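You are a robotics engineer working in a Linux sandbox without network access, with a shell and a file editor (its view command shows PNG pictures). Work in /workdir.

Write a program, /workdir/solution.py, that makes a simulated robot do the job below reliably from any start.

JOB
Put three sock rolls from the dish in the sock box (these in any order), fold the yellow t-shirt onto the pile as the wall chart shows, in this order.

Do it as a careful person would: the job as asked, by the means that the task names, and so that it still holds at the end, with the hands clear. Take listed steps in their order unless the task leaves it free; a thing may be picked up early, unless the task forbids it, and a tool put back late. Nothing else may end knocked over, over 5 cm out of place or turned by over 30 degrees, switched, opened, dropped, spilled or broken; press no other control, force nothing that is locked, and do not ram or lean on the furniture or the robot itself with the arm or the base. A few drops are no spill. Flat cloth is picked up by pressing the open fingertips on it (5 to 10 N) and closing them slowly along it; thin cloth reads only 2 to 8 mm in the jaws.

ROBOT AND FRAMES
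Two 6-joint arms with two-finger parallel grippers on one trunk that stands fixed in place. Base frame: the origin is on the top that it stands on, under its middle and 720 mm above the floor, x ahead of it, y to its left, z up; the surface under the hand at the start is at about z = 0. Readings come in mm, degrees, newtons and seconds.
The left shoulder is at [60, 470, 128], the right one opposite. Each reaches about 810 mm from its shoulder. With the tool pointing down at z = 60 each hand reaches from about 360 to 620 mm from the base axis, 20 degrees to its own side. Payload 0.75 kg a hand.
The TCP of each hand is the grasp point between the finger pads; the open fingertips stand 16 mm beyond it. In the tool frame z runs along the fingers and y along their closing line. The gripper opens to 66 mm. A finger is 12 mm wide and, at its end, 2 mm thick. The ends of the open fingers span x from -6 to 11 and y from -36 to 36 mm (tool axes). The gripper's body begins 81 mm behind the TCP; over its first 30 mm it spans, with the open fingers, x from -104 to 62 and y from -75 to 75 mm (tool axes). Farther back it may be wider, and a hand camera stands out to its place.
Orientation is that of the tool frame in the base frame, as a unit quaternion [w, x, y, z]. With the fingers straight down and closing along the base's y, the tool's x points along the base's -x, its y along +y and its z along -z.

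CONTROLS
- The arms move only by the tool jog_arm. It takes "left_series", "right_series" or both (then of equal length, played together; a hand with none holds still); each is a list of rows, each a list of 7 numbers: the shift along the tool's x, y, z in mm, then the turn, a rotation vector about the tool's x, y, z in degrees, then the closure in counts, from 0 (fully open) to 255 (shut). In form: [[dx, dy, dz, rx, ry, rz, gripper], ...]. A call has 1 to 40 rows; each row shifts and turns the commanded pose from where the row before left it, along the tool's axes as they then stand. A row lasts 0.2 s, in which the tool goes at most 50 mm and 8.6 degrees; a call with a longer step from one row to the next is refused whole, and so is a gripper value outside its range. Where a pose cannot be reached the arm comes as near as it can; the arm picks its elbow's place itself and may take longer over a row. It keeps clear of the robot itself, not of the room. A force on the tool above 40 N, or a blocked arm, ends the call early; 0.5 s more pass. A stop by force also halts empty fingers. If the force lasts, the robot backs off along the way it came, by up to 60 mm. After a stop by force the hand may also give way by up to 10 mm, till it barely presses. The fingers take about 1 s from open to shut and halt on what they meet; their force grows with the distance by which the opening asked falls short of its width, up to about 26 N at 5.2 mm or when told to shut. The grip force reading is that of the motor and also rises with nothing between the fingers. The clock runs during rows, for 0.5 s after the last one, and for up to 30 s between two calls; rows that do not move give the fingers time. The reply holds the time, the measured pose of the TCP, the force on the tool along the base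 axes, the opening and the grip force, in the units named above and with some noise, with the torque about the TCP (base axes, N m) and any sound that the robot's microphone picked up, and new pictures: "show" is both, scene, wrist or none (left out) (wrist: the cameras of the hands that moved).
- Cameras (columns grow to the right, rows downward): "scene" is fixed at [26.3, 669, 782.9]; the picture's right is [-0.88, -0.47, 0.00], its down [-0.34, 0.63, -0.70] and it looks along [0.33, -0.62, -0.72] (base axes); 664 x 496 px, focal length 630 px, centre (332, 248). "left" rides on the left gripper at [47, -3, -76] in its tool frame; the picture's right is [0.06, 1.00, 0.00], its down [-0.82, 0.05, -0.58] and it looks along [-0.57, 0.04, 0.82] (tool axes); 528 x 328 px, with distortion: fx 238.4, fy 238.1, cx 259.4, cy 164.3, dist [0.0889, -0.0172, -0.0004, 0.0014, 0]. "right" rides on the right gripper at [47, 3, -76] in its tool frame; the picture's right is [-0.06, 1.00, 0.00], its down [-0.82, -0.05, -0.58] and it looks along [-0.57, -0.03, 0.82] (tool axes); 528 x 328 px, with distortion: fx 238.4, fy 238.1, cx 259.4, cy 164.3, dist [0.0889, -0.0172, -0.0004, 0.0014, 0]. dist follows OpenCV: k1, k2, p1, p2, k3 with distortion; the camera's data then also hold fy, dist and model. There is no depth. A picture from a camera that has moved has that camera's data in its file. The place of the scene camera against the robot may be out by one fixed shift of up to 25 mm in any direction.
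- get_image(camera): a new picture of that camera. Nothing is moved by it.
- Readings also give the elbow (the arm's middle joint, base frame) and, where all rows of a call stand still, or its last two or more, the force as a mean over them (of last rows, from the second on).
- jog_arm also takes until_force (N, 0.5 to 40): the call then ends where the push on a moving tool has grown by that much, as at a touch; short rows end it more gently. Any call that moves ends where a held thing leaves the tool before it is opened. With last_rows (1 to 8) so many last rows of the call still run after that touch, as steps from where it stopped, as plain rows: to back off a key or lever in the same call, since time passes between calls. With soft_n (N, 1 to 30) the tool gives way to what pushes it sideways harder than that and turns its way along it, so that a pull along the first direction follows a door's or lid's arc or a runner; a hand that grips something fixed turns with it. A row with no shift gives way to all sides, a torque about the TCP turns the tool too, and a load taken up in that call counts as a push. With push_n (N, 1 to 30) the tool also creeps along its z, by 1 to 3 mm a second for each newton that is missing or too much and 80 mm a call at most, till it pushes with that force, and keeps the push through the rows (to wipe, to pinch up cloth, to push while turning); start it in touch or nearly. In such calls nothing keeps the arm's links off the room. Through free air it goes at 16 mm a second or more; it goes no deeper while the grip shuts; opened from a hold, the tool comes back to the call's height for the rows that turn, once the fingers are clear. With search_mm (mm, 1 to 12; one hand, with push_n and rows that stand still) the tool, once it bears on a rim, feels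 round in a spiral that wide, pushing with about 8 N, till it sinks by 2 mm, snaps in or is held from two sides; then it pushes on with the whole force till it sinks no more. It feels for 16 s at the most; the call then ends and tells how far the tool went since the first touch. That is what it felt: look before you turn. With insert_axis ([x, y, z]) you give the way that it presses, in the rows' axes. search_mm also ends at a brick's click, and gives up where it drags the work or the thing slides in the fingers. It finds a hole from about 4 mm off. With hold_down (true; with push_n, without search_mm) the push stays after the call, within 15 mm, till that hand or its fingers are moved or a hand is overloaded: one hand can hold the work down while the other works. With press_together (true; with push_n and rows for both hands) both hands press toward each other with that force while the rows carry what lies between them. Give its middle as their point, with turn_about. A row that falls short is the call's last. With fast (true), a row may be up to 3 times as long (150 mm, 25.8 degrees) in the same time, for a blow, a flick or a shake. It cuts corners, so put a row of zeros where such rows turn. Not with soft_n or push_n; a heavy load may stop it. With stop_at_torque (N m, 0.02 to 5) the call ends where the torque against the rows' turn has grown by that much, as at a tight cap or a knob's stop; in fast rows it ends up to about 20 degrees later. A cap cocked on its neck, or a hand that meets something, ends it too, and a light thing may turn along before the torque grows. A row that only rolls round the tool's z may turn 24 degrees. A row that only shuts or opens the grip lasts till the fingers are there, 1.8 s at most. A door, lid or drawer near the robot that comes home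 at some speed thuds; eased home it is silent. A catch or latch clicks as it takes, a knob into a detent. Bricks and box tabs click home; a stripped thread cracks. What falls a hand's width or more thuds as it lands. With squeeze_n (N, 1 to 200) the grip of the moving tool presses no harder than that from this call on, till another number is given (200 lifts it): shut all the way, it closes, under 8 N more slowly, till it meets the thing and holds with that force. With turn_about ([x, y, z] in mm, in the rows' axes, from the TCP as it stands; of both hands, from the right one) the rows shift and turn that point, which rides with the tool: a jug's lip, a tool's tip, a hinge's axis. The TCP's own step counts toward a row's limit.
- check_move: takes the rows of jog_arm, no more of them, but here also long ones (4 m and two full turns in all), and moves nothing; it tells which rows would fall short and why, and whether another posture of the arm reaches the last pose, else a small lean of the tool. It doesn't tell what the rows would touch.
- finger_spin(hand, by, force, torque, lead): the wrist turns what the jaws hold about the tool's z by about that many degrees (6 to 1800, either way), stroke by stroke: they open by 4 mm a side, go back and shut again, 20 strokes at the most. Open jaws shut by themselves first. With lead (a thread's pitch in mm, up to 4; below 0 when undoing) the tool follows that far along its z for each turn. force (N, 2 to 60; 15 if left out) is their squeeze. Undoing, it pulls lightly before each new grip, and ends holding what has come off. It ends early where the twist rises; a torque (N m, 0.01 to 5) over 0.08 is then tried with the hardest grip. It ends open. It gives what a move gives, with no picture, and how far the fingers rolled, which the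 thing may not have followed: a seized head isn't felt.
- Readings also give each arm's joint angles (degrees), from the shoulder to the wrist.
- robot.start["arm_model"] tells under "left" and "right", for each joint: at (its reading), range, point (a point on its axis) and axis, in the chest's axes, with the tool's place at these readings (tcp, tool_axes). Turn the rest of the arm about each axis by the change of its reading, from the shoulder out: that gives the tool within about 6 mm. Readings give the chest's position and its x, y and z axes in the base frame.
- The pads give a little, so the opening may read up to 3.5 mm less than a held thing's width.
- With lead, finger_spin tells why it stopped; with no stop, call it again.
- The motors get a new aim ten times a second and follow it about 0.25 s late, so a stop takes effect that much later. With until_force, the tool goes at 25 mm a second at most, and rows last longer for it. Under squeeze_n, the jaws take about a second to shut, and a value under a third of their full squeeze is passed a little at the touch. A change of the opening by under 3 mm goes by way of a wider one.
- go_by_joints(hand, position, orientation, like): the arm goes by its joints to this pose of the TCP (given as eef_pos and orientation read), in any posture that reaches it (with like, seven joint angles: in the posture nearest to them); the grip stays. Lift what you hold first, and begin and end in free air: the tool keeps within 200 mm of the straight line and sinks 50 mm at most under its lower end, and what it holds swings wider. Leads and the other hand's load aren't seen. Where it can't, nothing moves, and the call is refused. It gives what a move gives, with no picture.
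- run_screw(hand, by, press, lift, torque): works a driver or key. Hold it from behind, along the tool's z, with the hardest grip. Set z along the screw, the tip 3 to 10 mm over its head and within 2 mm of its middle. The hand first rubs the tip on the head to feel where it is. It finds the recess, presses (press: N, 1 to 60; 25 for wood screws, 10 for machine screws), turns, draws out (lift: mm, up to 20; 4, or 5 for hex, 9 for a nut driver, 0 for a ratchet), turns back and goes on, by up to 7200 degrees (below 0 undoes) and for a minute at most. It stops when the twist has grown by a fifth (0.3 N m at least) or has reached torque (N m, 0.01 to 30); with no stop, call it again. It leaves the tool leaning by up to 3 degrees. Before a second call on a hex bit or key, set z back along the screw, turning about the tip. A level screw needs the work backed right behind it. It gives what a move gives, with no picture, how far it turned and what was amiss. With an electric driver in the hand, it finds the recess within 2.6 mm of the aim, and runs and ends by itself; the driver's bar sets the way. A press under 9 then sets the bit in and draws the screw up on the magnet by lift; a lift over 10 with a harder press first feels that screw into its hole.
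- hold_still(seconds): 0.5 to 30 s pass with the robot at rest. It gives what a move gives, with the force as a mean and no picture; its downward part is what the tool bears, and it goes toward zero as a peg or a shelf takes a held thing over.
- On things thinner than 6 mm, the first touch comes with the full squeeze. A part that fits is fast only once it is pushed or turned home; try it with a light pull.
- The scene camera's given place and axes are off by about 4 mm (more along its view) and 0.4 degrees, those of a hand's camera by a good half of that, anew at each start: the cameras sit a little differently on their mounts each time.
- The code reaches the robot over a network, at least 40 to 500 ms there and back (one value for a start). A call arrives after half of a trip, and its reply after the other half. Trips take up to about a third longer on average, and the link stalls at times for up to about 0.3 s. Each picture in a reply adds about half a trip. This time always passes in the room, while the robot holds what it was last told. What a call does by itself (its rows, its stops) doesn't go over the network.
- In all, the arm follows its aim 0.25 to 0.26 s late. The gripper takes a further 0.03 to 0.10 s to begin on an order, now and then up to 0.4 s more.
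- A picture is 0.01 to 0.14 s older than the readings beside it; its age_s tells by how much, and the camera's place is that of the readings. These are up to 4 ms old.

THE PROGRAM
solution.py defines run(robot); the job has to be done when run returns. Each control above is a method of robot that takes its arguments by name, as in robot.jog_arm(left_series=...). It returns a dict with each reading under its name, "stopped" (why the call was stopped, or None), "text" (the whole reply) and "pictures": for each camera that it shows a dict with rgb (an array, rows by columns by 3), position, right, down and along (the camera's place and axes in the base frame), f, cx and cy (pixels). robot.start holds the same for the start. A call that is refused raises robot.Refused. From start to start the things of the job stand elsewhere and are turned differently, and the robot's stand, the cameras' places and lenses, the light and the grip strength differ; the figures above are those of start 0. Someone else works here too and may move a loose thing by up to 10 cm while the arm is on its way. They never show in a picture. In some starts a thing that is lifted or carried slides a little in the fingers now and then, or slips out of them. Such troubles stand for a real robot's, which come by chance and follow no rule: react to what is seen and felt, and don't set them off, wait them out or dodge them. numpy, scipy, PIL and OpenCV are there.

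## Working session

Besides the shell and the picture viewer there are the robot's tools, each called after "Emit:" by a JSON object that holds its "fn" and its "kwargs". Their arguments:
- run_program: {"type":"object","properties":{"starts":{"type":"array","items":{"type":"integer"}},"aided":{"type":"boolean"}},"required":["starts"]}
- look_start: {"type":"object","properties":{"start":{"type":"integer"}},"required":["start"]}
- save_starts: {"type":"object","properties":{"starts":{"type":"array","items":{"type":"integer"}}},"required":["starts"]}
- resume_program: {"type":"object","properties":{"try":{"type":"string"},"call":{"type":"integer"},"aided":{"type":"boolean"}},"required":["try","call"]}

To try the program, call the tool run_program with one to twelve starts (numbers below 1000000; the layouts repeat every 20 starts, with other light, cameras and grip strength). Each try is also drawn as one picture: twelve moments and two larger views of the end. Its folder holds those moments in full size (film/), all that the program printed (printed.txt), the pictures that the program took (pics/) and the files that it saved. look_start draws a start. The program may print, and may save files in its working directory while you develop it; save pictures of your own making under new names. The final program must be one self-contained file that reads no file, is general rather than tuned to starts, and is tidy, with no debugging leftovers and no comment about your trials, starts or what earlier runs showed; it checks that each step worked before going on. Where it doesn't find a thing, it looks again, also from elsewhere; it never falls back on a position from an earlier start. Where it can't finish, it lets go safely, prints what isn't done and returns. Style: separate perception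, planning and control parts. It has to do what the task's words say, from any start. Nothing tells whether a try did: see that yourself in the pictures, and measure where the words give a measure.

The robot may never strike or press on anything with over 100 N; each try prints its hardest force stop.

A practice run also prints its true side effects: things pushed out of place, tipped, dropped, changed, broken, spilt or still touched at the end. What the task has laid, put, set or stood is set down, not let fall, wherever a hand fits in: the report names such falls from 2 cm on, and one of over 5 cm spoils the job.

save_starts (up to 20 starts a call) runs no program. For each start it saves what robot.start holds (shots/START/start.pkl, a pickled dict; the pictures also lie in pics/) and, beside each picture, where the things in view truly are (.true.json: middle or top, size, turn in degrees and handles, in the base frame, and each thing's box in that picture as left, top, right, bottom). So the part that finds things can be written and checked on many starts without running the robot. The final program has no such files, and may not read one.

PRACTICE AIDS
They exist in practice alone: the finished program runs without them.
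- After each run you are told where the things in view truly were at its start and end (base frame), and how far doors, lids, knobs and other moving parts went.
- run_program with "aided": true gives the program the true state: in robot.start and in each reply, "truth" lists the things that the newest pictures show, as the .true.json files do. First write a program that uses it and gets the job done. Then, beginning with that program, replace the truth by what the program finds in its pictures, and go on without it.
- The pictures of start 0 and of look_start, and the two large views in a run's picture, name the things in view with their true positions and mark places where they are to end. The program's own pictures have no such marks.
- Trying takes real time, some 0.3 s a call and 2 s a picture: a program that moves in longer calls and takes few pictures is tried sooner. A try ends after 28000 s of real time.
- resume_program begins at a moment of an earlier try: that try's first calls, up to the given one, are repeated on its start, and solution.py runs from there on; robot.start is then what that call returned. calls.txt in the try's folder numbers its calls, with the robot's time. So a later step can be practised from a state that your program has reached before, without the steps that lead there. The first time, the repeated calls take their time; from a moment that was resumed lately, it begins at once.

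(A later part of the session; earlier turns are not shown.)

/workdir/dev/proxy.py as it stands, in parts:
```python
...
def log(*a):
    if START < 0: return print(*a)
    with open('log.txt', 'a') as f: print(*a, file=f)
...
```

Emit:
{"fn": "run_program", "kwargs": {"starts": [64,65,66,67,68,69,70,71,72,74,77,80], "aided": true}}

```text
start 64: the program ran to its end; ended at 304 s after 144 calls; force stops 0; side effects: none; picture: runs/017_start64/film.png
truly, at the start (base frame, mm): sock roll middle [455.0, 398.0, 22.0], turned -90.0 degrees; sock box top [272.0, 305.0, 4.0], turned -75.0 degrees; sock roll middle [464.0, 327.0, 22.0], turned -83.0 degrees; sock roll middle [473.0, 256.0, 22.0], turned -76.0 degrees; small yellow t-shirt middle [288.0, -51.0, 32.0], its own corners (two of the hem, then the upper outer ends) [[209.0, -55.0, 1.0], [281.0, -47.0, 1.0], [337.0, -149.0, 1.0], [233.0, 26.0, 1.0]], the middle of its top edge [372.0, -73.0, 5.0], 21% lying open; folded pink t-shirt middle [357.0, -435.0, 31.0], turned -104.0 degrees; folded blue t-shirt middle [365.0, -447.0, 10.0], turned -107.0 degrees; sock box middle [272.0, 305.0, 28.0], turned -75.0 degrees; dish middle [464.0, 327.0, 8.0], turned -83.0 degrees
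truly, at the end (base frame, mm): sock roll middle [286.0, 250.0, 22.0], turned -75.0 degrees; sock box top [272.0, 305.0, 4.0], turned -75.0 degrees; sock roll middle [270.0, 302.0, 22.0], turned -75.0 degrees; sock roll middle [256.0, 354.0, 22.0], turned -75.0 degrees; small yellow t-shirt middle [362.0, -31.0, 6.0], its own corners (two of the hem, then the upper outer ends) [[579.0, 88.0, 19.0], [587.0, -142.0, 9.0], [280.0, -3.0, 14.0], [266.0, 145.0, 16.0]], the middle of its top edge [162.0, -63.0, 2.0], 74% lying open; folded pink t-shirt middle [357.0, -435.0, 31.0], turned -104.0 degrees; folded blue t-shirt middle [365.0, -447.0, 10.0], turned -107.0 degrees
<run_path>.StepFailed: the shirt has moved

start 65: the program ran to its end; ended at 463 s after 250 calls; force stops 0; side effects: small tee is still touched; picture: runs/017_start65/film.png
truly, at the start (base frame, mm): sock roll middle [448.0, 243.0, 22.0], turned -82.0 degrees; sock box top [274.0, 333.0, 4.0], turned -86.0 degrees; sock roll middle [447.0, 315.0, 22.0], turned -89.0 degrees; sock roll middle [446.0, 387.0, 22.0], turned -96.0 degrees; small yellow t-shirt middle [282.0, -69.0, 32.0], its own corners (two of the hem, then the upper outer ends) [[361.0, -65.0, 1.0], [289.0, -73.0, 1.0], [233.0, 29.0, 1.0], [337.0, -146.0, 1.0]], the middle of its top edge [198.0, -47.0, 5.0], 20% lying open; folded pink t-shirt middle [374.0, -440.0, 31.0], turned -91.0 degrees; folded blue t-shirt middle [384.0, -450.0, 10.0], turned -94.0 degrees; sock box middle [274.0, 333.0, 28.0], turned -86.0 degrees; dish middle [447.0, 315.0, 8.0], turned -89.0 degrees
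truly, at the end (base frame, mm): sock roll middle [448.0, 243.0, 22.0], turned -82.0 degrees; sock box top [274.0, 333.0, 4.0], turned -86.0 degrees; sock roll middle [447.0, 315.0, 22.0], turned -89.0 degrees; sock roll middle [446.0, 387.0, 22.0], turned -96.0 degrees; small yellow t-shirt middle [363.0, -46.0, 13.0], its own corners (two of the hem, then the upper outer ends) [[274.0, -1.0, 8.0], [266.0, -128.0, 37.0], [353.0, -106.0, 10.0], [362.0, -21.0, 16.0]], the middle of its top edge [250.0, -61.0, 2.0], 28% lying open; sock box middle [274.0, 333.0, 28.0], turned -86.0 degrees; dish middle [447.0, 315.0, 8.0], turned -89.0 degrees; folded pink t-shirt middle [374.0, -440.0, 31.0], turned -91.0 degrees; folded blue t-shirt middle [384.0, -450.0, 10.0], turned -94.0 degrees
<run_path>.StepFailed: not all layers

start 66: the program ran to its end; ended at 317 s after 167 calls; force stops 0; side effects: none; picture: runs/017_start66/film.png
truly, at the start (base frame, mm): sock roll middle [442.0, 262.0, 22.0], turned -93.0 degrees; sock roll middle [454.0, 333.0, 22.0], turned -100.0 degrees; sock roll middle [467.0, 404.0, 22.0], turned -107.0 degrees; small yellow t-shirt middle [288.0, -51.0, 32.0], its own corners (two of the hem, then the upper outer ends) [[209.0, -55.0, 1.0], [281.0, -47.0, 1.0], [337.0, -149.0, 1.0], [233.0, 26.0, 1.0]], the middle of its top edge [372.0, -73.0, 5.0], 21% lying open; folded pink t-shirt middle [431.0, -452.0, 31.0], turned -83.0 degrees; folded blue t-shirt middle [444.0, -454.0, 10.0], turned -85.0 degrees; sock box middle [285.0, 340.0, 28.0], turned -90.0 degrees; dish middle [454.0, 333.0, 8.0], turned -100.0 degrees
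truly, at the end (base frame, mm): sock roll middle [284.0, 285.0, 22.0], turned -90.0 degrees; sock roll middle [282.0, 337.0, 22.0], turned -90.0 degrees; sock roll middle [283.0, 392.0, 22.0], turned -90.0 degrees; small yellow t-shirt middle [351.0, -26.0, 5.0], its own corners (two of the hem, then the upper outer ends) [[568.0, 137.0, 13.0], [567.0, -168.0, 12.0], [270.0, -203.0, 8.0], [271.0, 163.0, 7.0]], the middle of its top edge [150.0, -32.0, 4.0], 91% lying open; dish middle [453.0, 334.0, 8.0], turned -100.0 degrees; folded pink t-shirt middle [431.0, -452.0, 31.0], turned -83.0 degrees; folded blue t-shirt middle [444.0, -454.0, 10.0], turned -85.0 degrees; sock box middle [285.0, 340.0, 28.0], turned -90.0 degrees
<run_path>.StepFailed: the shirt would not spread

start 67: the program ran to its end; ended at 477 s after 235 calls; force stops 0; side effects: none; picture: runs/017_start67/film.png
truly, at the start (base frame, mm): sock roll middle [454.0, 394.0, 22.0], turned -107.0 degrees; sock box top [270.0, 338.0, 4.0], turned -93.0 degrees; sock roll middle [430.0, 252.0, 22.0], turned -93.0 degrees; sock roll middle [442.0, 323.0, 22.0], turned -100.0 degrees; small yellow t-shirt middle [282.0, -69.0, 32.0], its own corners (two of the hem, then the upper outer ends) [[361.0, -65.0, 1.0], [289.0, -73.0, 1.0], [233.0, 29.0, 1.0], [337.0, -146.0, 1.0]], the middle of its top edge [198.0, -47.0, 5.0], 20% lying open; folded pink t-shirt middle [382.0, -448.0, 31.0], turned -102.0 degrees; folded blue t-shirt middle [390.0, -461.0, 10.0], turned -105.0 degrees; dish middle [442.0, 323.0, 8.0], turned -100.0 degrees; sock box middle [270.0, 338.0, 28.0], turned -93.0 degrees
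truly, at the end (base frame, mm): sock roll middle [267.0, 284.0, 22.0], turned -94.0 degrees; sock box top [271.0, 337.0, 4.0], turned -93.0 degrees; sock roll middle [269.0, 338.0, 22.0], turned -93.0 degrees; sock roll middle [271.0, 392.0, 22.0], turned -93.0 degrees; small yellow t-shirt middle [369.0, -452.0, 59.0], its own corners (two of the hem, then the upper outer ends) [[487.0, -413.0, 54.0], [437.0, -508.0, 43.0], [371.0, -508.0, 66.0], [359.0, -408.0, 47.0]], the middle of its top edge [456.0, -478.0, 43.0], 26% lying open; folded pink t-shirt middle [382.0, -448.0, 31.0], turned -102.0 degrees; folded blue t-shirt middle [390.0, -461.0, 10.0], turned -105.0 degrees

start 68: the program ran to its end; ended at 504 s after 221 calls; force stops 0; side effects: none; picture: runs/017_start68/film.png
truly, at the start (base frame, mm): sock roll middle [463.0, 388.0, 22.0], turned -100.0 degrees; sock box top [278.0, 325.0, 4.0], turned -92.0 degrees; sock roll middle [460.0, 317.0, 22.0], turned -93.0 degrees; sock roll middle [456.0, 245.0, 22.0], turned -86.0 degrees; small yellow t-shirt middle [282.0, -69.0, 32.0], its own corners (two of the hem, then the upper outer ends) [[361.0, -65.0, 1.0], [289.0, -73.0, 1.0], [233.0, 29.0, 1.0], [337.0, -146.0, 1.0]], the middle of its top edge [198.0, -47.0, 5.0], 20% lying open; folded pink t-shirt middle [397.0, -453.0, 31.0], turned -113.0 degrees; folded blue t-shirt middle [402.0, -460.0, 10.0], turned -116.0 degrees; sock box middle [278.0, 325.0, 28.0], turned -92.0 degrees; dish middle [460.0, 317.0, 8.0], turned -93.0 degrees
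truly, at the end (base frame, mm): sock roll middle [277.0, 270.0, 22.0], turned -92.0 degrees; sock box top [279.0, 325.0, 4.0], turned -92.0 degrees; sock roll middle [277.0, 326.0, 22.0], turned -92.0 degrees; sock roll middle [278.0, 380.0, 22.0], turned -92.0 degrees; small yellow t-shirt middle [387.0, -454.0, 57.0], its own corners (two of the hem, then the upper outer ends) [[487.0, -437.0, 51.0], [460.0, -540.0, 59.0], [352.0, -474.0, 46.0], [420.0, -416.0, 53.0]], the middle of its top edge [456.0, -481.0, 48.0], 27% lying open; folded pink t-shirt middle [397.0, -453.0, 31.0], turned -113.0 degrees; folded blue t-shirt middle [402.0, -460.0, 10.0], turned -116.0 degrees

start 69: the program ran to its end; ended at 338 s after 160 calls; force stops 0; side effects: none; picture: runs/017_start69/film.png
truly, at the start (base frame, mm): sock roll middle [467.0, 389.0, 22.0], turned -105.0 degrees; sock box top [280.0, 319.0, 4.0], turned -86.0 degrees; sock roll middle [449.0, 247.0, 22.0], turned -91.0 degrees; sock roll middle [458.0, 318.0, 22.0], turned -98.0 degrees; small yellow t-shirt middle [288.0, -51.0, 32.0], its own corners (two of the hem, then the upper outer ends) [[209.0, -55.0, 1.0], [281.0, -47.0, 1.0], [337.0, -149.0, 1.0], [233.0, 26.0, 1.0]], the middle of its top edge [372.0, -73.0, 5.0], 21% lying open; folded pink t-shirt middle [383.0, -457.0, 31.0], turned -106.0 degrees; folded blue t-shirt middle [390.0, -468.0, 10.0], turned -108.0 degrees; sock box middle [280.0, 319.0, 28.0], turned -86.0 degrees; dish middle [458.0, 318.0, 8.0], turned -98.0 degrees
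truly, at the end (base frame, mm): sock roll middle [281.0, 263.0, 22.0], turned -86.0 degrees; sock box top [280.0, 319.0, 4.0], turned -86.0 degrees; sock roll middle [276.0, 317.0, 22.0], turned -86.0 degrees; sock roll middle [273.0, 373.0, 22.0], turned -86.0 degrees; small yellow t-shirt middle [347.0, -18.0, 6.0], its own corners (two of the hem, then the upper outer ends) [[569.0, 108.0, 16.0], [576.0, -106.0, 14.0], [293.0, -41.0, 15.0], [225.0, 184.0, 8.0]], the middle of its top edge [145.0, -57.0, 2.0], 74% lying open; folded pink t-shirt middle [383.0, -457.0, 31.0], turned -106.0 degrees; folded blue t-shirt middle [390.0, -468.0, 10.0], turned -108.0 degrees
<run_path>.StepFailed: the shirt has moved

start 70: the program ran to its end; ended at 246 s after 129 calls; force stops 0; side effects: none; picture: runs/017_start70/film.png
truly, at the start (base frame, mm): sock roll middle [444.0, 334.0, 22.0], turned -102.0 degrees; sock box top [285.0, 340.0, 4.0], turned -90.0 degrees; sock roll middle [430.0, 263.0, 22.0], turned -95.0 degrees; sock roll middle [459.0, 404.0, 22.0], turned -109.0 degrees; small yellow t-shirt middle [282.0, -69.0, 32.0], its own corners (two of the hem, then the upper outer ends) [[361.0, -65.0, 1.0], [289.0, -73.0, 1.0], [233.0, 29.0, 1.0], [337.0, -146.0, 1.0]], the middle of its top edge [198.0, -47.0, 5.0], 20% lying open; folded pink t-shirt middle [352.0, -449.0, 31.0], turned -71.0 degrees; folded blue t-shirt middle [365.0, -450.0, 10.0], turned -74.0 degrees; sock box middle [285.0, 340.0, 28.0], turned -90.0 degrees; dish middle [444.0, 334.0, 8.0], turned -102.0 degrees
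truly, at the end (base frame, mm): sock roll middle [281.0, 286.0, 22.0], turned -90.0 degrees; sock box top [285.0, 340.0, 4.0], turned -90.0 degrees; sock roll middle [280.0, 342.0, 22.0], turned -89.0 degrees; sock roll middle [280.0, 398.0, 22.0], turned -90.0 degrees; small yellow t-shirt middle [351.0, 11.0, 6.0], its own corners (two of the hem, then the upper outer ends) [[123.0, -83.0, 7.0], [128.0, 140.0, 2.0], [425.0, 141.0, 8.0], [457.0, 24.0, 12.0]], the middle of its top edge [545.0, -2.0, 3.0], 72% lying open; folded pink t-shirt middle [352.0, -449.0, 31.0], turned -71.0 degrees; folded blue t-shirt middle [365.0, -450.0, 10.0], turned -74.0 degrees
<run_path>.StepFailed: the shirt has moved

start 71: the program ran to its end; ended at 321 s after 156 calls; force stops 0; side effects: none; picture: runs/017_start71/film.png
truly, at the start (base frame, mm): sock roll middle [429.0, 328.0, 22.0], turned -93.0 degrees; sock box top [285.0, 333.0, 4.0], turned -88.0 degrees; sock roll middle [425.0, 257.0, 22.0], turned -86.0 degrees; sock roll middle [432.0, 400.0, 22.0], turned -100.0 degrees; small yellow t-shirt middle [288.0, -51.0, 32.0], its own corners (two of the hem, then the upper outer ends) [[209.0, -55.0, 1.0], [281.0, -47.0, 1.0], [337.0, -149.0, 1.0], [233.0, 26.0, 1.0]], the middle of its top edge [372.0, -73.0, 5.0], 21% lying open; folded pink t-shirt middle [301.0, -461.0, 31.0], turned -76.0 degrees; folded blue t-shirt middle [314.0, -460.0, 10.0], turned -79.0 degrees; sock box middle [285.0, 333.0, 28.0], turned -88.0 degrees; dish middle [429.0, 328.0, 8.0], turned -93.0 degrees
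truly, at the end (base frame, mm): sock roll middle [285.0, 278.0, 22.0], turned -88.0 degrees; sock box top [285.0, 333.0, 4.0], turned -88.0 degrees; sock roll middle [282.0, 333.0, 22.0], turned -89.0 degrees; sock roll middle [281.0, 385.0, 22.0], turned -89.0 degrees; small yellow t-shirt middle [342.0, -2.0, 7.0], its own corners (two of the hem, then the upper outer ends) [[566.0, 137.0, 15.0], [568.0, -125.0, 8.0], [266.0, 9.0, 8.0], [222.0, 176.0, 9.0]], the middle of its top edge [138.0, -33.0, 3.0], 75% lying open; folded pink t-shirt middle [301.0, -461.0, 31.0], turned -76.0 degrees; folded blue t-shirt middle [314.0, -460.0, 10.0], turned -79.0 degrees
<run_path>.StepFailed: the shirt has moved

start 72: the program ran to its end; ended at 336 s after 169 calls; force stops 0; side effects: none; picture: runs/017_start72/film.png
truly, at the start (base frame, mm): sock roll middle [471.0, 398.0, 22.0], turned -102.0 degrees; sock box top [284.0, 339.0, 4.0], turned -91.0 degrees; sock roll middle [465.0, 326.0, 22.0], turned -95.0 degrees; sock roll middle [459.0, 254.0, 22.0], turned -88.0 degrees; small yellow t-shirt middle [288.0, -51.0, 32.0], its own corners (two of the hem, then the upper outer ends) [[209.0, -55.0, 1.0], [281.0, -47.0, 1.0], [337.0, -149.0, 1.0], [233.0, 26.0, 1.0]], the middle of its top edge [372.0, -73.0, 5.0], 21% lying open; folded pink t-shirt middle [369.0, -439.0, 31.0], turned -107.0 degrees; folded blue t-shirt middle [376.0, -449.0, 10.0], turned -109.0 degrees; sock box middle [284.0, 339.0, 28.0], turned -91.0 degrees; dish middle [465.0, 326.0, 8.0], turned -95.0 degrees
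truly, at the end (base frame, mm): sock roll middle [280.0, 284.0, 22.0], turned -90.0 degrees; sock box top [284.0, 339.0, 4.0], turned -91.0 degrees; sock roll middle [280.0, 336.0, 22.0], turned -91.0 degrees; sock roll middle [282.0, 391.0, 22.0], turned -91.0 degrees; small yellow t-shirt middle [338.0, 1.0, 7.0], its own corners (two of the hem, then the upper outer ends) [[562.0, 136.0, 4.0], [563.0, -109.0, 8.0], [269.0, -5.0, 13.0], [269.0, 154.0, 1.0]], the middle of its top edge [140.0, -23.0, 2.0], 73% lying open; folded pink t-shirt middle [369.0, -439.0, 31.0], turned -107.0 degrees; folded blue t-shirt middle [376.0, -449.0, 10.0], turned -109.0 degrees
<run_path>.StepFailed: the shirt has moved

start 74: the program ran to its end; ended at 419 s after 216 calls; force stops 0; side effects: small tee is still touched; picture: runs/017_start74/film.png
truly, at the start (base frame, mm): sock roll middle [450.0, 327.0, 22.0], turned -97.0 degrees; sock box top [289.0, 328.0, 4.0], turned -91.0 degrees; sock roll middle [442.0, 255.0, 22.0], turned -90.0 degrees; sock roll middle [459.0, 398.0, 22.0], turned -104.0 degrees; small yellow t-shirt middle [282.0, -69.0, 32.0], its own corners (two of the hem, then the upper outer ends) [[361.0, -65.0, 1.0], [289.0, -73.0, 1.0], [233.0, 29.0, 1.0], [337.0, -146.0, 1.0]], the middle of its top edge [198.0, -47.0, 5.0], 20% lying open; folded pink t-shirt middle [402.0, -434.0, 31.0], turned -121.0 degrees; folded blue t-shirt middle [405.0, -442.0, 10.0], turned -123.0 degrees; sock box middle [289.0, 328.0, 28.0], turned -91.0 degrees; dish middle [450.0, 327.0, 8.0], turned -97.0 degrees
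truly, at the end (base frame, mm): sock roll middle [285.0, 270.0, 22.0], turned -91.0 degrees; sock box top [289.0, 328.0, 4.0], turned -91.0 degrees; sock roll middle [285.0, 325.0, 22.0], turned -91.0 degrees; sock roll middle [287.0, 381.0, 22.0], turned -91.0 degrees; small yellow t-shirt middle [360.0, -45.0, 13.0], its own corners (two of the hem, then the upper outer ends) [[278.0, 16.0, 7.0], [268.0, -104.0, 15.0], [358.0, -87.0, 20.0], [319.0, -91.0, 7.0]], the middle of its top edge [244.0, -25.0, 2.0], 28% lying open; sock box middle [289.0, 328.0, 28.0], turned -91.0 degrees; dish middle [449.0, 327.0, 8.0], turned -97.0 degrees; folded pink t-shirt middle [402.0, -434.0, 31.0], turned -121.0 degrees; folded blue t-shirt middle [405.0, -442.0, 10.0], turned -123.0 degrees
<run_path>.StepFailed: not all layers

start 77: the program ran to its end; ended at 422 s after 239 calls; force stops 0; side effects: none; picture: runs/017_start77/film.png
truly, at the start (base frame, mm): sock roll middle [446.0, 257.0, 22.0], turned -89.0 degrees; sock box top [273.0, 311.0, 4.0], turned -99.0 degrees; sock roll middle [453.0, 329.0, 22.0], turned -96.0 degrees; sock roll middle [461.0, 400.0, 22.0], turned -103.0 degrees; small yellow t-shirt middle [282.0, -69.0, 32.0], its own corners (two of the hem, then the upper outer ends) [[361.0, -65.0, 1.0], [289.0, -73.0, 1.0], [233.0, 29.0, 1.0], [337.0, -146.0, 1.0]], the middle of its top edge [198.0, -47.0, 5.0], 20% lying open; folded pink t-shirt middle [410.0, -452.0, 31.0], turned -105.0 degrees; folded blue t-shirt middle [417.0, -463.0, 10.0], turned -108.0 degrees; sock box middle [273.0, 311.0, 28.0], turned -99.0 degrees; dish middle [453.0, 329.0, 8.0], turned -96.0 degrees
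truly, at the end (base frame, mm): sock roll middle [263.0, 253.0, 22.0], turned -100.0 degrees; sock box top [273.0, 311.0, 4.0], turned -99.0 degrees; sock roll middle [270.0, 309.0, 22.0], turned -99.0 degrees; sock roll middle [278.0, 361.0, 22.0], turned -99.0 degrees; small yellow t-shirt middle [400.0, -458.0, 58.0], its own corners (two of the hem, then the upper outer ends) [[511.0, -435.0, 46.0], [476.0, -520.0, 47.0], [365.0, -508.0, 57.0], [411.0, -434.0, 47.0]], the middle of its top edge [487.0, -491.0, 43.0], 25% lying open; folded pink t-shirt middle [410.0, -452.0, 31.0], turned -105.0 degrees; folded blue t-shirt middle [417.0, -463.0, 10.0], turned -108.0 degrees

start 80: the program ran to its end; ended at 348 s after 170 calls; force stops 1, the hardest at 48 N; side effects: none; picture: runs/017_start80/film.png
truly, at the start (base frame, mm): sock roll middle [462.0, 398.0, 22.0], turned -106.0 degrees; sock box top [284.0, 294.0, 4.0], turned -88.0 degrees; sock roll middle [439.0, 255.0, 22.0], turned -92.0 degrees; sock roll middle [451.0, 327.0, 22.0], turned -99.0 degrees; small yellow t-shirt middle [288.0, -51.0, 32.0], its own corners (two of the hem, then the upper outer ends) [[209.0, -55.0, 1.0], [281.0, -47.0, 1.0], [337.0, -149.0, 1.0], [233.0, 26.0, 1.0]], the middle of its top edge [372.0, -73.0, 5.0], 21% lying open; folded pink t-shirt middle [382.0, -460.0, 31.0], turned -102.0 degrees; folded blue t-shirt middle [389.0, -473.0, 10.0], turned -105.0 degrees; sock box middle [284.0, 294.0, 28.0], turned -88.0 degrees; dish middle [451.0, 327.0, 8.0], turned -99.0 degrees
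truly, at the end (base frame, mm): sock roll middle [284.0, 234.0, 22.0], turned -88.0 degrees; sock box top [284.0, 290.0, 4.0], turned -88.0 degrees; sock roll middle [283.0, 290.0, 22.0], turned -88.0 degrees; sock roll middle [281.0, 344.0, 22.0], turned -88.0 degrees; small yellow t-shirt middle [343.0, -35.0, 7.0], its own corners (two of the hem, then the upper outer ends) [[567.0, 87.0, 12.0], [523.0, -107.0, 27.0], [253.0, -38.0, 8.0], [223.0, 169.0, 7.0]], the middle of its top edge [142.0, -68.0, 2.0], 74% lying open; sock box middle [284.0, 290.0, 28.0], turned -88.0 degrees; dish middle [450.0, 327.0, 8.0], turned -99.0 degrees; folded pink t-shirt middle [382.0, -460.0, 31.0], turned -102.0 degrees; folded blue t-shirt middle [389.0, -473.0, 10.0], turned -105.0 degrees
<run_path>.StepFailed: stopped in row 4 (left hand): the force on the tool passed its limit at 48 N (the readings are from after the stop); the comman
```

```bash
cd /workdir; cat > dev/sum.sh <<'E'
#!/bin/bash
cd /workdir; for d in runs/$1; do echo "== ${d#runs/}"; grep -E "^(${2:-P |STRIP|OBLONG|RESULT|TROUBLE|MISSED|THIN|<run|[A-Za-z]*Error})" $d/log.txt | sed -E 's/ +/ /g; s/\[ /[/g; s/ \]/]/g' | cut -c1-${3:-130}; done
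E
chmod +x dev/sum.sh; dev/sum.sh '017*' 'STRIP|OBLONG|RESULT|TROUBLE|MISSED|THIN|<run|[A-Za-z]*Error'; python3 dev/show.py '017_start6*' 6 .6 'top:snap look$:-5:' 'pile:result img'
```

```text
== 017_start64
<run_path>.StepFailed: the shirt has moved
== 017_start65
TROUBLE the sock roll is no longer there
TROUBLE the sock roll is no longer there
TROUBLE the sock roll is no longer there
TROUBLE the sock roll is no longer there
TROUBLE the sock roll is no longer there
TROUBLE the sock roll is no longer there
TROUBLE the sock roll is no longer there
TROUBLE the sock roll is no longer there
TROUBLE the sock roll is no longer there
TROUBLE the sock roll is no longer there
TROUBLE the sock roll is no longer there
TROUBLE the sock roll is no longer there
OBLONG [336. -20.4] [-0.4 428.2 180.6 8.7 -18.7]
STRIP [121.9 -19. 0.] -0.4 [[15, -89, 91], [100, -96, 96], [200, -92, 88], [300, -87, 81], [380, -89, 78]]
OBLONG [440. -32.8] [-2.2 215.6 180.5 8.5 -8.1]
OBLONG [355.5 -40.6] [177.7 221.3 180.1 8.3 -16.8]
THIN ['left']
THIN ['left']
THIN ['left']
<run_path>.StepFailed: not all layers
== 017_start66
<run_path>.StepFailed: the shirt would not spread
== 017_start67
OBLONG [340.9 -12.2] [2.3 415.8 183.8 9. -13.1]
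STRIP [133.2 -20.6 0.] 2.3 [[15, -86, 88], [100, -96, 95], [200, -94, 95], [300, -87, 91], [380, -93, 84]]
OBLONG [446.2 -12.] [-0.6 208.8 184.3 8.5 -7.3]
OBLONG [366.7 -34.2] [-156.9 213.8 179.8 9. -9.8]
OBLONG [340. -32.6] [174. 211.9 184. 9.3 -10.8]
OBLONG [414.1 -24.3] [-11.2 187.7 188.2 7.5 -18.4]
OBLONG [384.9 -449.9] [-2.4 200.6 206.8 28.6 -10.8]
RESULT [8. -2.5 9.1 200.6 206.8 28.6]
== 017_start68
OBLONG [335.7 -22.8] [-1.6 423.5 190.4 10.2 -23.1]
STRIP [124.1 -16.9 0.] -1.6 [[15, -91, 98], [100, -102, 96], [200, -98, 91], [300, -87, 97], [380, -77, 95]]
OBLONG [440.5 -23.2] [1.2 216.9 189.6 7.7 -16.3]
OBLONG [348.2 -30.7] [179. 222.7 188.6 7.9 -13.7]
OBLONG [446.7 -20.] [-12.4 190.6 184.1 11. -8.]
OBLONG [403.9 -446.4] [-15.7 192.3 204. 8.6 -11.]
RESULT [1.9 -1.4 5.8 192.3 204. 8.6]
== 017_start69
<run_path>.StepFailed: the shirt has moved
== 017_start70
<run_path>.StepFailed: the shirt has moved
== 017_start71
<run_path>.StepFailed: the shirt has moved
== 017_start72
MISSED ['left']
<run_path>.StepFailed: the shirt has moved
== 017_start74
OBLONG [337.9 -33.4] [1.4 422.8 176.5 11.9 -9.6]
STRIP [126.6 -38.6 0.] 1.4 [[15, -88, 84], [100, -90, 90], [200, -90, 92], [300, -85, 87], [380, -89, 85]]
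OBLONG [438.8 -31.5] [0.8 224. 174.4 11.5 -9.4]
OBLONG [349.8 -46.9] [168.4 227.6 174.6 9.2 -10.1]
THIN ['right']
THIN ['right']
THIN ['right']
<run_path>.StepFailed: not all layers
== 017_start77
OBLONG [340.2 -53.7] [0.7 418.8 177.5 10.3 -16.1]
STRIP [130.8 -56.3 0.] 0.7 [[15, -86, 82], [100, -95, 89], [200, -94, 90], [300, -87, 89], [380, -87, 90]]
OBLONG [444.6 -52.6] [1.1 209.7 177.7 12.2 -7.5]
OBLONG [344.5 -68.8] [-178. 218.5 178.2 8.8 -14.3]
THIN ['right']
THIN ['right']
OBLONG [450.2 -58.1] [-7.7 188. 178.7 13.3 -13.5]
OBLONG [402.2 -463.] [-15.9 193. 192.8 13.3 -12.4]
RESULT [3.1 -7.7 -0.3 193. 192.8 13.3]
== 017_start80
<run_path>.StepFailed: stopped in row 4 (left hand): the force on the tool passed its limit at 48 N (the readings are from after t
31
```

View /workdir/tmp/m.png

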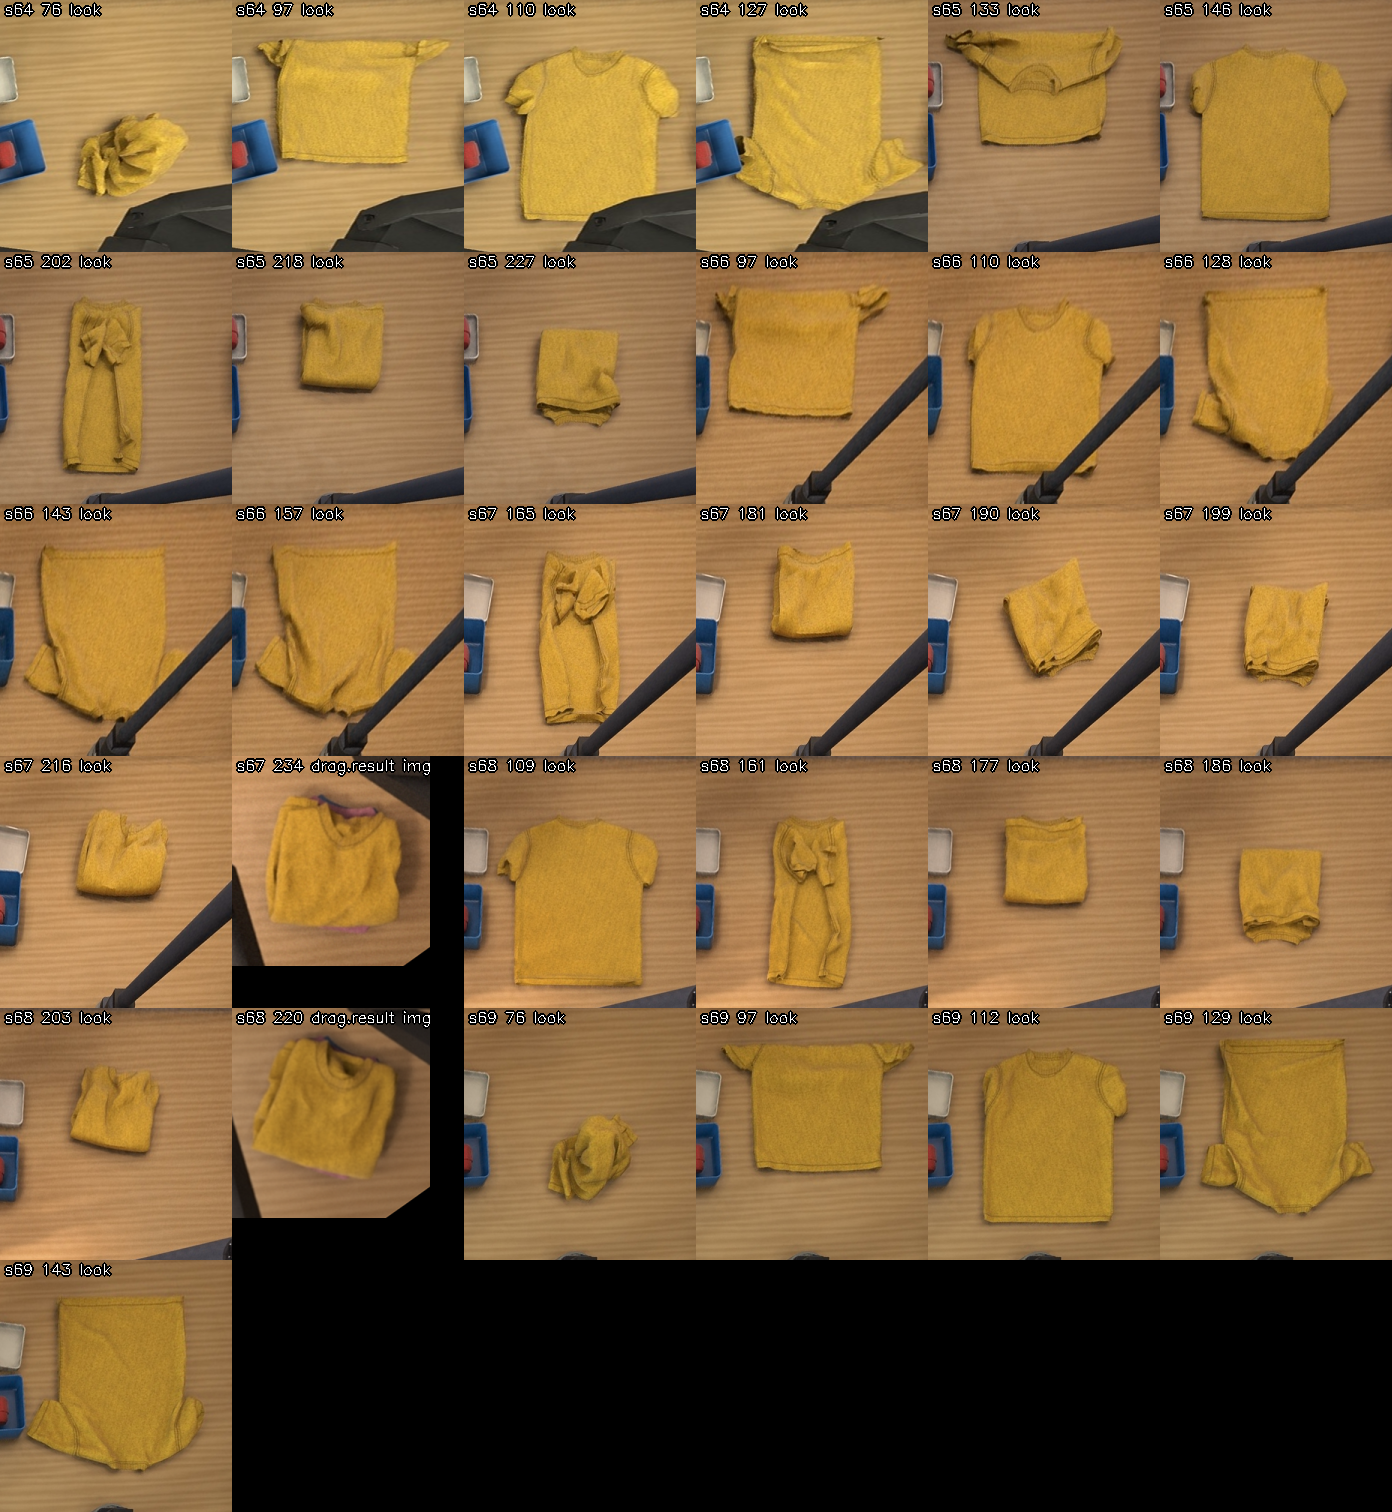

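```bash
cd /workdir && wc -l src/*.py dev/*.py && cat src/00_head.py src/10_geometry.py
```

```text
    13 src/00_head.py
   136 src/10_geometry.py
   370 src/20_perception.py
   192 src/30_planning.py
   273 src/40_control.py
   242 src/50_job.py
     7 dev/ed.py
    59 dev/fake.py
    23 dev/fold1.py
    37 dev/fold2.py
    18 dev/kin.py
    43 dev/lib0.py
   110 dev/lib1.py
   115 dev/lib3.py
    31 dev/lib4.py
    12 dev/mont.py
    51 dev/proxy.py
     5 dev/r1.py
     8 dev/res.py
    22 dev/show.py
    61 dev/util.py
    16 dev/widths.py
    78 dev/x1.py
    87 dev/x2.py
   127 dev/x3.py
    15 dev/x4.py
    93 dev/x5.py
     1 dev/x_none.py
    12 dev/x_survey.py
  2257 total
"""Put the sock rolls in their box, then fold the yellow t-shirt onto the pile.

Lengths are in mm, angles in degrees, forces in newtons, places in the base frame.
"""
import re
from collections import namedtuple
from itertools import combinations, permutations

import cv2
import numpy as np
from scipy.optimize import least_squares, minimize
from scipy.spatial import cKDTree
from scipy.spatial.transform import Rotation
# ---------------------------------------------------------------------------
# Geometry
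# ---------------------------------------------------------------------------

UP = np.array([0.0, 0.0, 1.0])
TIP = np.array([2.5, 0.0, 16.0])  # middle of the fingertips from the TCP, tool axes

Pose = namedtuple("Pose", "tip axes")


def turn(x=0.0, y=0.0, z=0.0):
    """Rotation matrix of a rotation vector in degrees."""
    return cv2.Rodrigues(np.radians([x, y, z]).astype(float))[0]


def turn_between(first, second):
    """Rotation vector in degrees, in the first frame's axes, that leads to the second."""
    return Rotation.from_matrix(first.T @ second).as_rotvec(degrees=True)


def length(vector):
    return float(np.linalg.norm(vector))


def unit(vector):
    return vector / max(length(vector), 1e-9)


def heading(vector):
    return float(np.degrees(np.arctan2(vector[1], vector[0])))


def direction(angle):
    return np.array([np.cos(np.radians(angle)), np.sin(np.radians(angle)), 0.0])


def wrap(angle, period=360.0):
    return (angle + period / 2) % period - period / 2


def at_height(point, z=0.0):
    return np.array([point[0], point[1], z], float)


def attitude_of(pose):
    """Yaw, pitch and lean of a pose, as Arm.pose takes them."""
    ahead, sideways, fingers = (pose.axes * [-1, 1, 1]).T
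    return heading(ahead), np.degrees(np.arcsin(ahead[2])), heading([-fingers[2], sideways[2]])


class Frame:
    """A level frame on the table: 'along' points at its yaw, 'across' to the left of that."""

    def __init__(self, origin, yaw):
        self.origin, self.yaw = at_height(origin), wrap(yaw)
        self.along, self.across = direction(yaw), direction(yaw + 90)

    def point(self, along, across=0.0, z=0.0):
        return self.origin + along * self.along + across * self.across + z * UP

    def place(self, template):
        """The base-frame points of an array of (along, across) pairs."""
        return self.origin + template @ [self.along, self.across]

    def local(self, points):
        """The along and across coordinates of base-frame points."""
        offset = np.asarray(points)[..., :2] - self.origin[:2]
        return offset @ self.along[:2], offset @ self.across[:2]


class Arm:
    """Kinematics of one arm. Joints: base, shoulder, elbow, forearm roll, wrist, tool roll."""

    UPPER, FORE, HAND, SLANT = 305.94, 300.0, 199.8, 11.31
    REACH = 590.0  # shoulder to wrist, short of a straight elbow
    ELBOW_ROOM = 80.0  # how far the elbow may stand outside its shoulder
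    BODY = np.array([[x, y, -97.0] for x in (-104, 62) for y in (-75, 75)])
    TILTS = np.array([(p, l) for p in range(-40, 81) for l in range(-50, 51, 2)], float)
    TILTED = Rotation.from_euler("YX", TILTS * [-1, 1], degrees=True).as_matrix() * [-1, 1, -1]

    def __init__(self, side):
        self.side = side
        self.shoulder = np.array([60.0, 470.0 * side, 128.0])
        self.offsets = np.zeros(6)  # true joint angles less their readings
        self.camera_error = np.zeros(6)  # the camera's turn and shift on its mount
        self.table_tint = np.zeros(2)  # how this arm's camera sees the table's colour

    def forward(self, q):
        base = turn(z=q[0])
        elbow = self.shoulder + self.UPPER * (base @ turn(y=q[1] + self.SLANT))[:, 2]
        forearm = base @ turn(y=q[1] + q[2])
        axes = forearm @ turn(z=q[3]) @ turn(y=q[4]) @ turn(z=q[5])
        return Pose(elbow + self.FORE * forearm[:, 2] + axes @ (TIP + self.HAND * UP), axes)

    def inverse(self, pose):
        """The joint angles for a pose; with many tool axes, an array for each joint."""
        x, y, z = (pose.tip - pose.axes @ (TIP + self.HAND * UP) - self.shoulder).T
        span, excess = np.sqrt(x * x + y * y + z * z), self.UPPER ** 2 - self.FORE ** 2
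        upper = np.arccos(np.clip((span ** 2 + excess) / (2 * self.UPPER * span), -1, 1))
        fore = np.arccos(np.clip((span ** 2 - excess) / (2 * self.FORE * span), -1, 1))
        base, slope = np.arctan2(y, x), np.arctan2(np.hypot(x, y), z) + fore
        forearm = Rotation.from_euler("ZY", np.stack([base, slope], -1)).as_matrix()
        hand = np.einsum("...ki,...kj->ij...", forearm, pose.axes)
        slant = np.radians(self.SLANT)
        return np.degrees([base, slope - fore - upper - slant, upper + fore + slant,
                           np.arctan2(hand[1, 2], hand[0, 2]), np.arccos(np.clip(hand[2, 2], -1, 1)),
                           np.arctan2(hand[2, 1], -hand[2, 0])])

    def pose(self, tip, yaw, pitch=0.0, lean=0.0):
        """The pose at this fingertip place whose tilt is nearest to the one asked and in reach.

        The jaws close across the yaw. Pitch points the fingers toward the yaw and keeps both
        tips level; lean points them to the left of it.
        """
        axes = turn(z=yaw) @ self.TILTED
        base, shoulder, elbow, twist, bend, roll = self.inverse(Pose(tip, axes))
        wrist = tip - axes @ (TIP + self.HAND * UP) - self.shoulder
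        elbow_radius = self.UPPER * np.sin(np.radians(shoulder + self.SLANT))
        lowest = tip[2] + (axes[:, 2] @ self.BODY.T).min(1)
        faults = [np.linalg.norm(wrist, axis=1) - self.REACH, 110 - np.hypot(*wrist.T[:2]),
                  shoulder - 66, elbow - 170, bend - 120, 18 - bend, np.abs(twist) - 120,
                  np.abs(wrap(twist + roll) - twist) - 166, 25 - lowest,
                  self.side * elbow_radius * np.sin(np.radians(base)) - self.ELBOW_ROOM]
        cost = (self.TILTS - [pitch, lean]) ** 2 @ [1, 3] + 1e3 * np.maximum(faults, 0).sum(0)
        return Pose(np.array(tip, float), axes[cost.argmin()])

    def azimuth(self, point):
        return heading(point[:2] - self.shoulder[:2])

    def easy_yaw(self, point, yaw):
        """Of the two yaws with this closing line, the one that faces away from the shoulder."""
        return self.azimuth(point) + wrap(yaw - self.azimuth(point), 180)

    def mirrored(self, q):
        """This arm's version of a posture of the left arm."""
        return np.array(q, float) * [self.side, 1, 1, self.side, 1, self.side]
```

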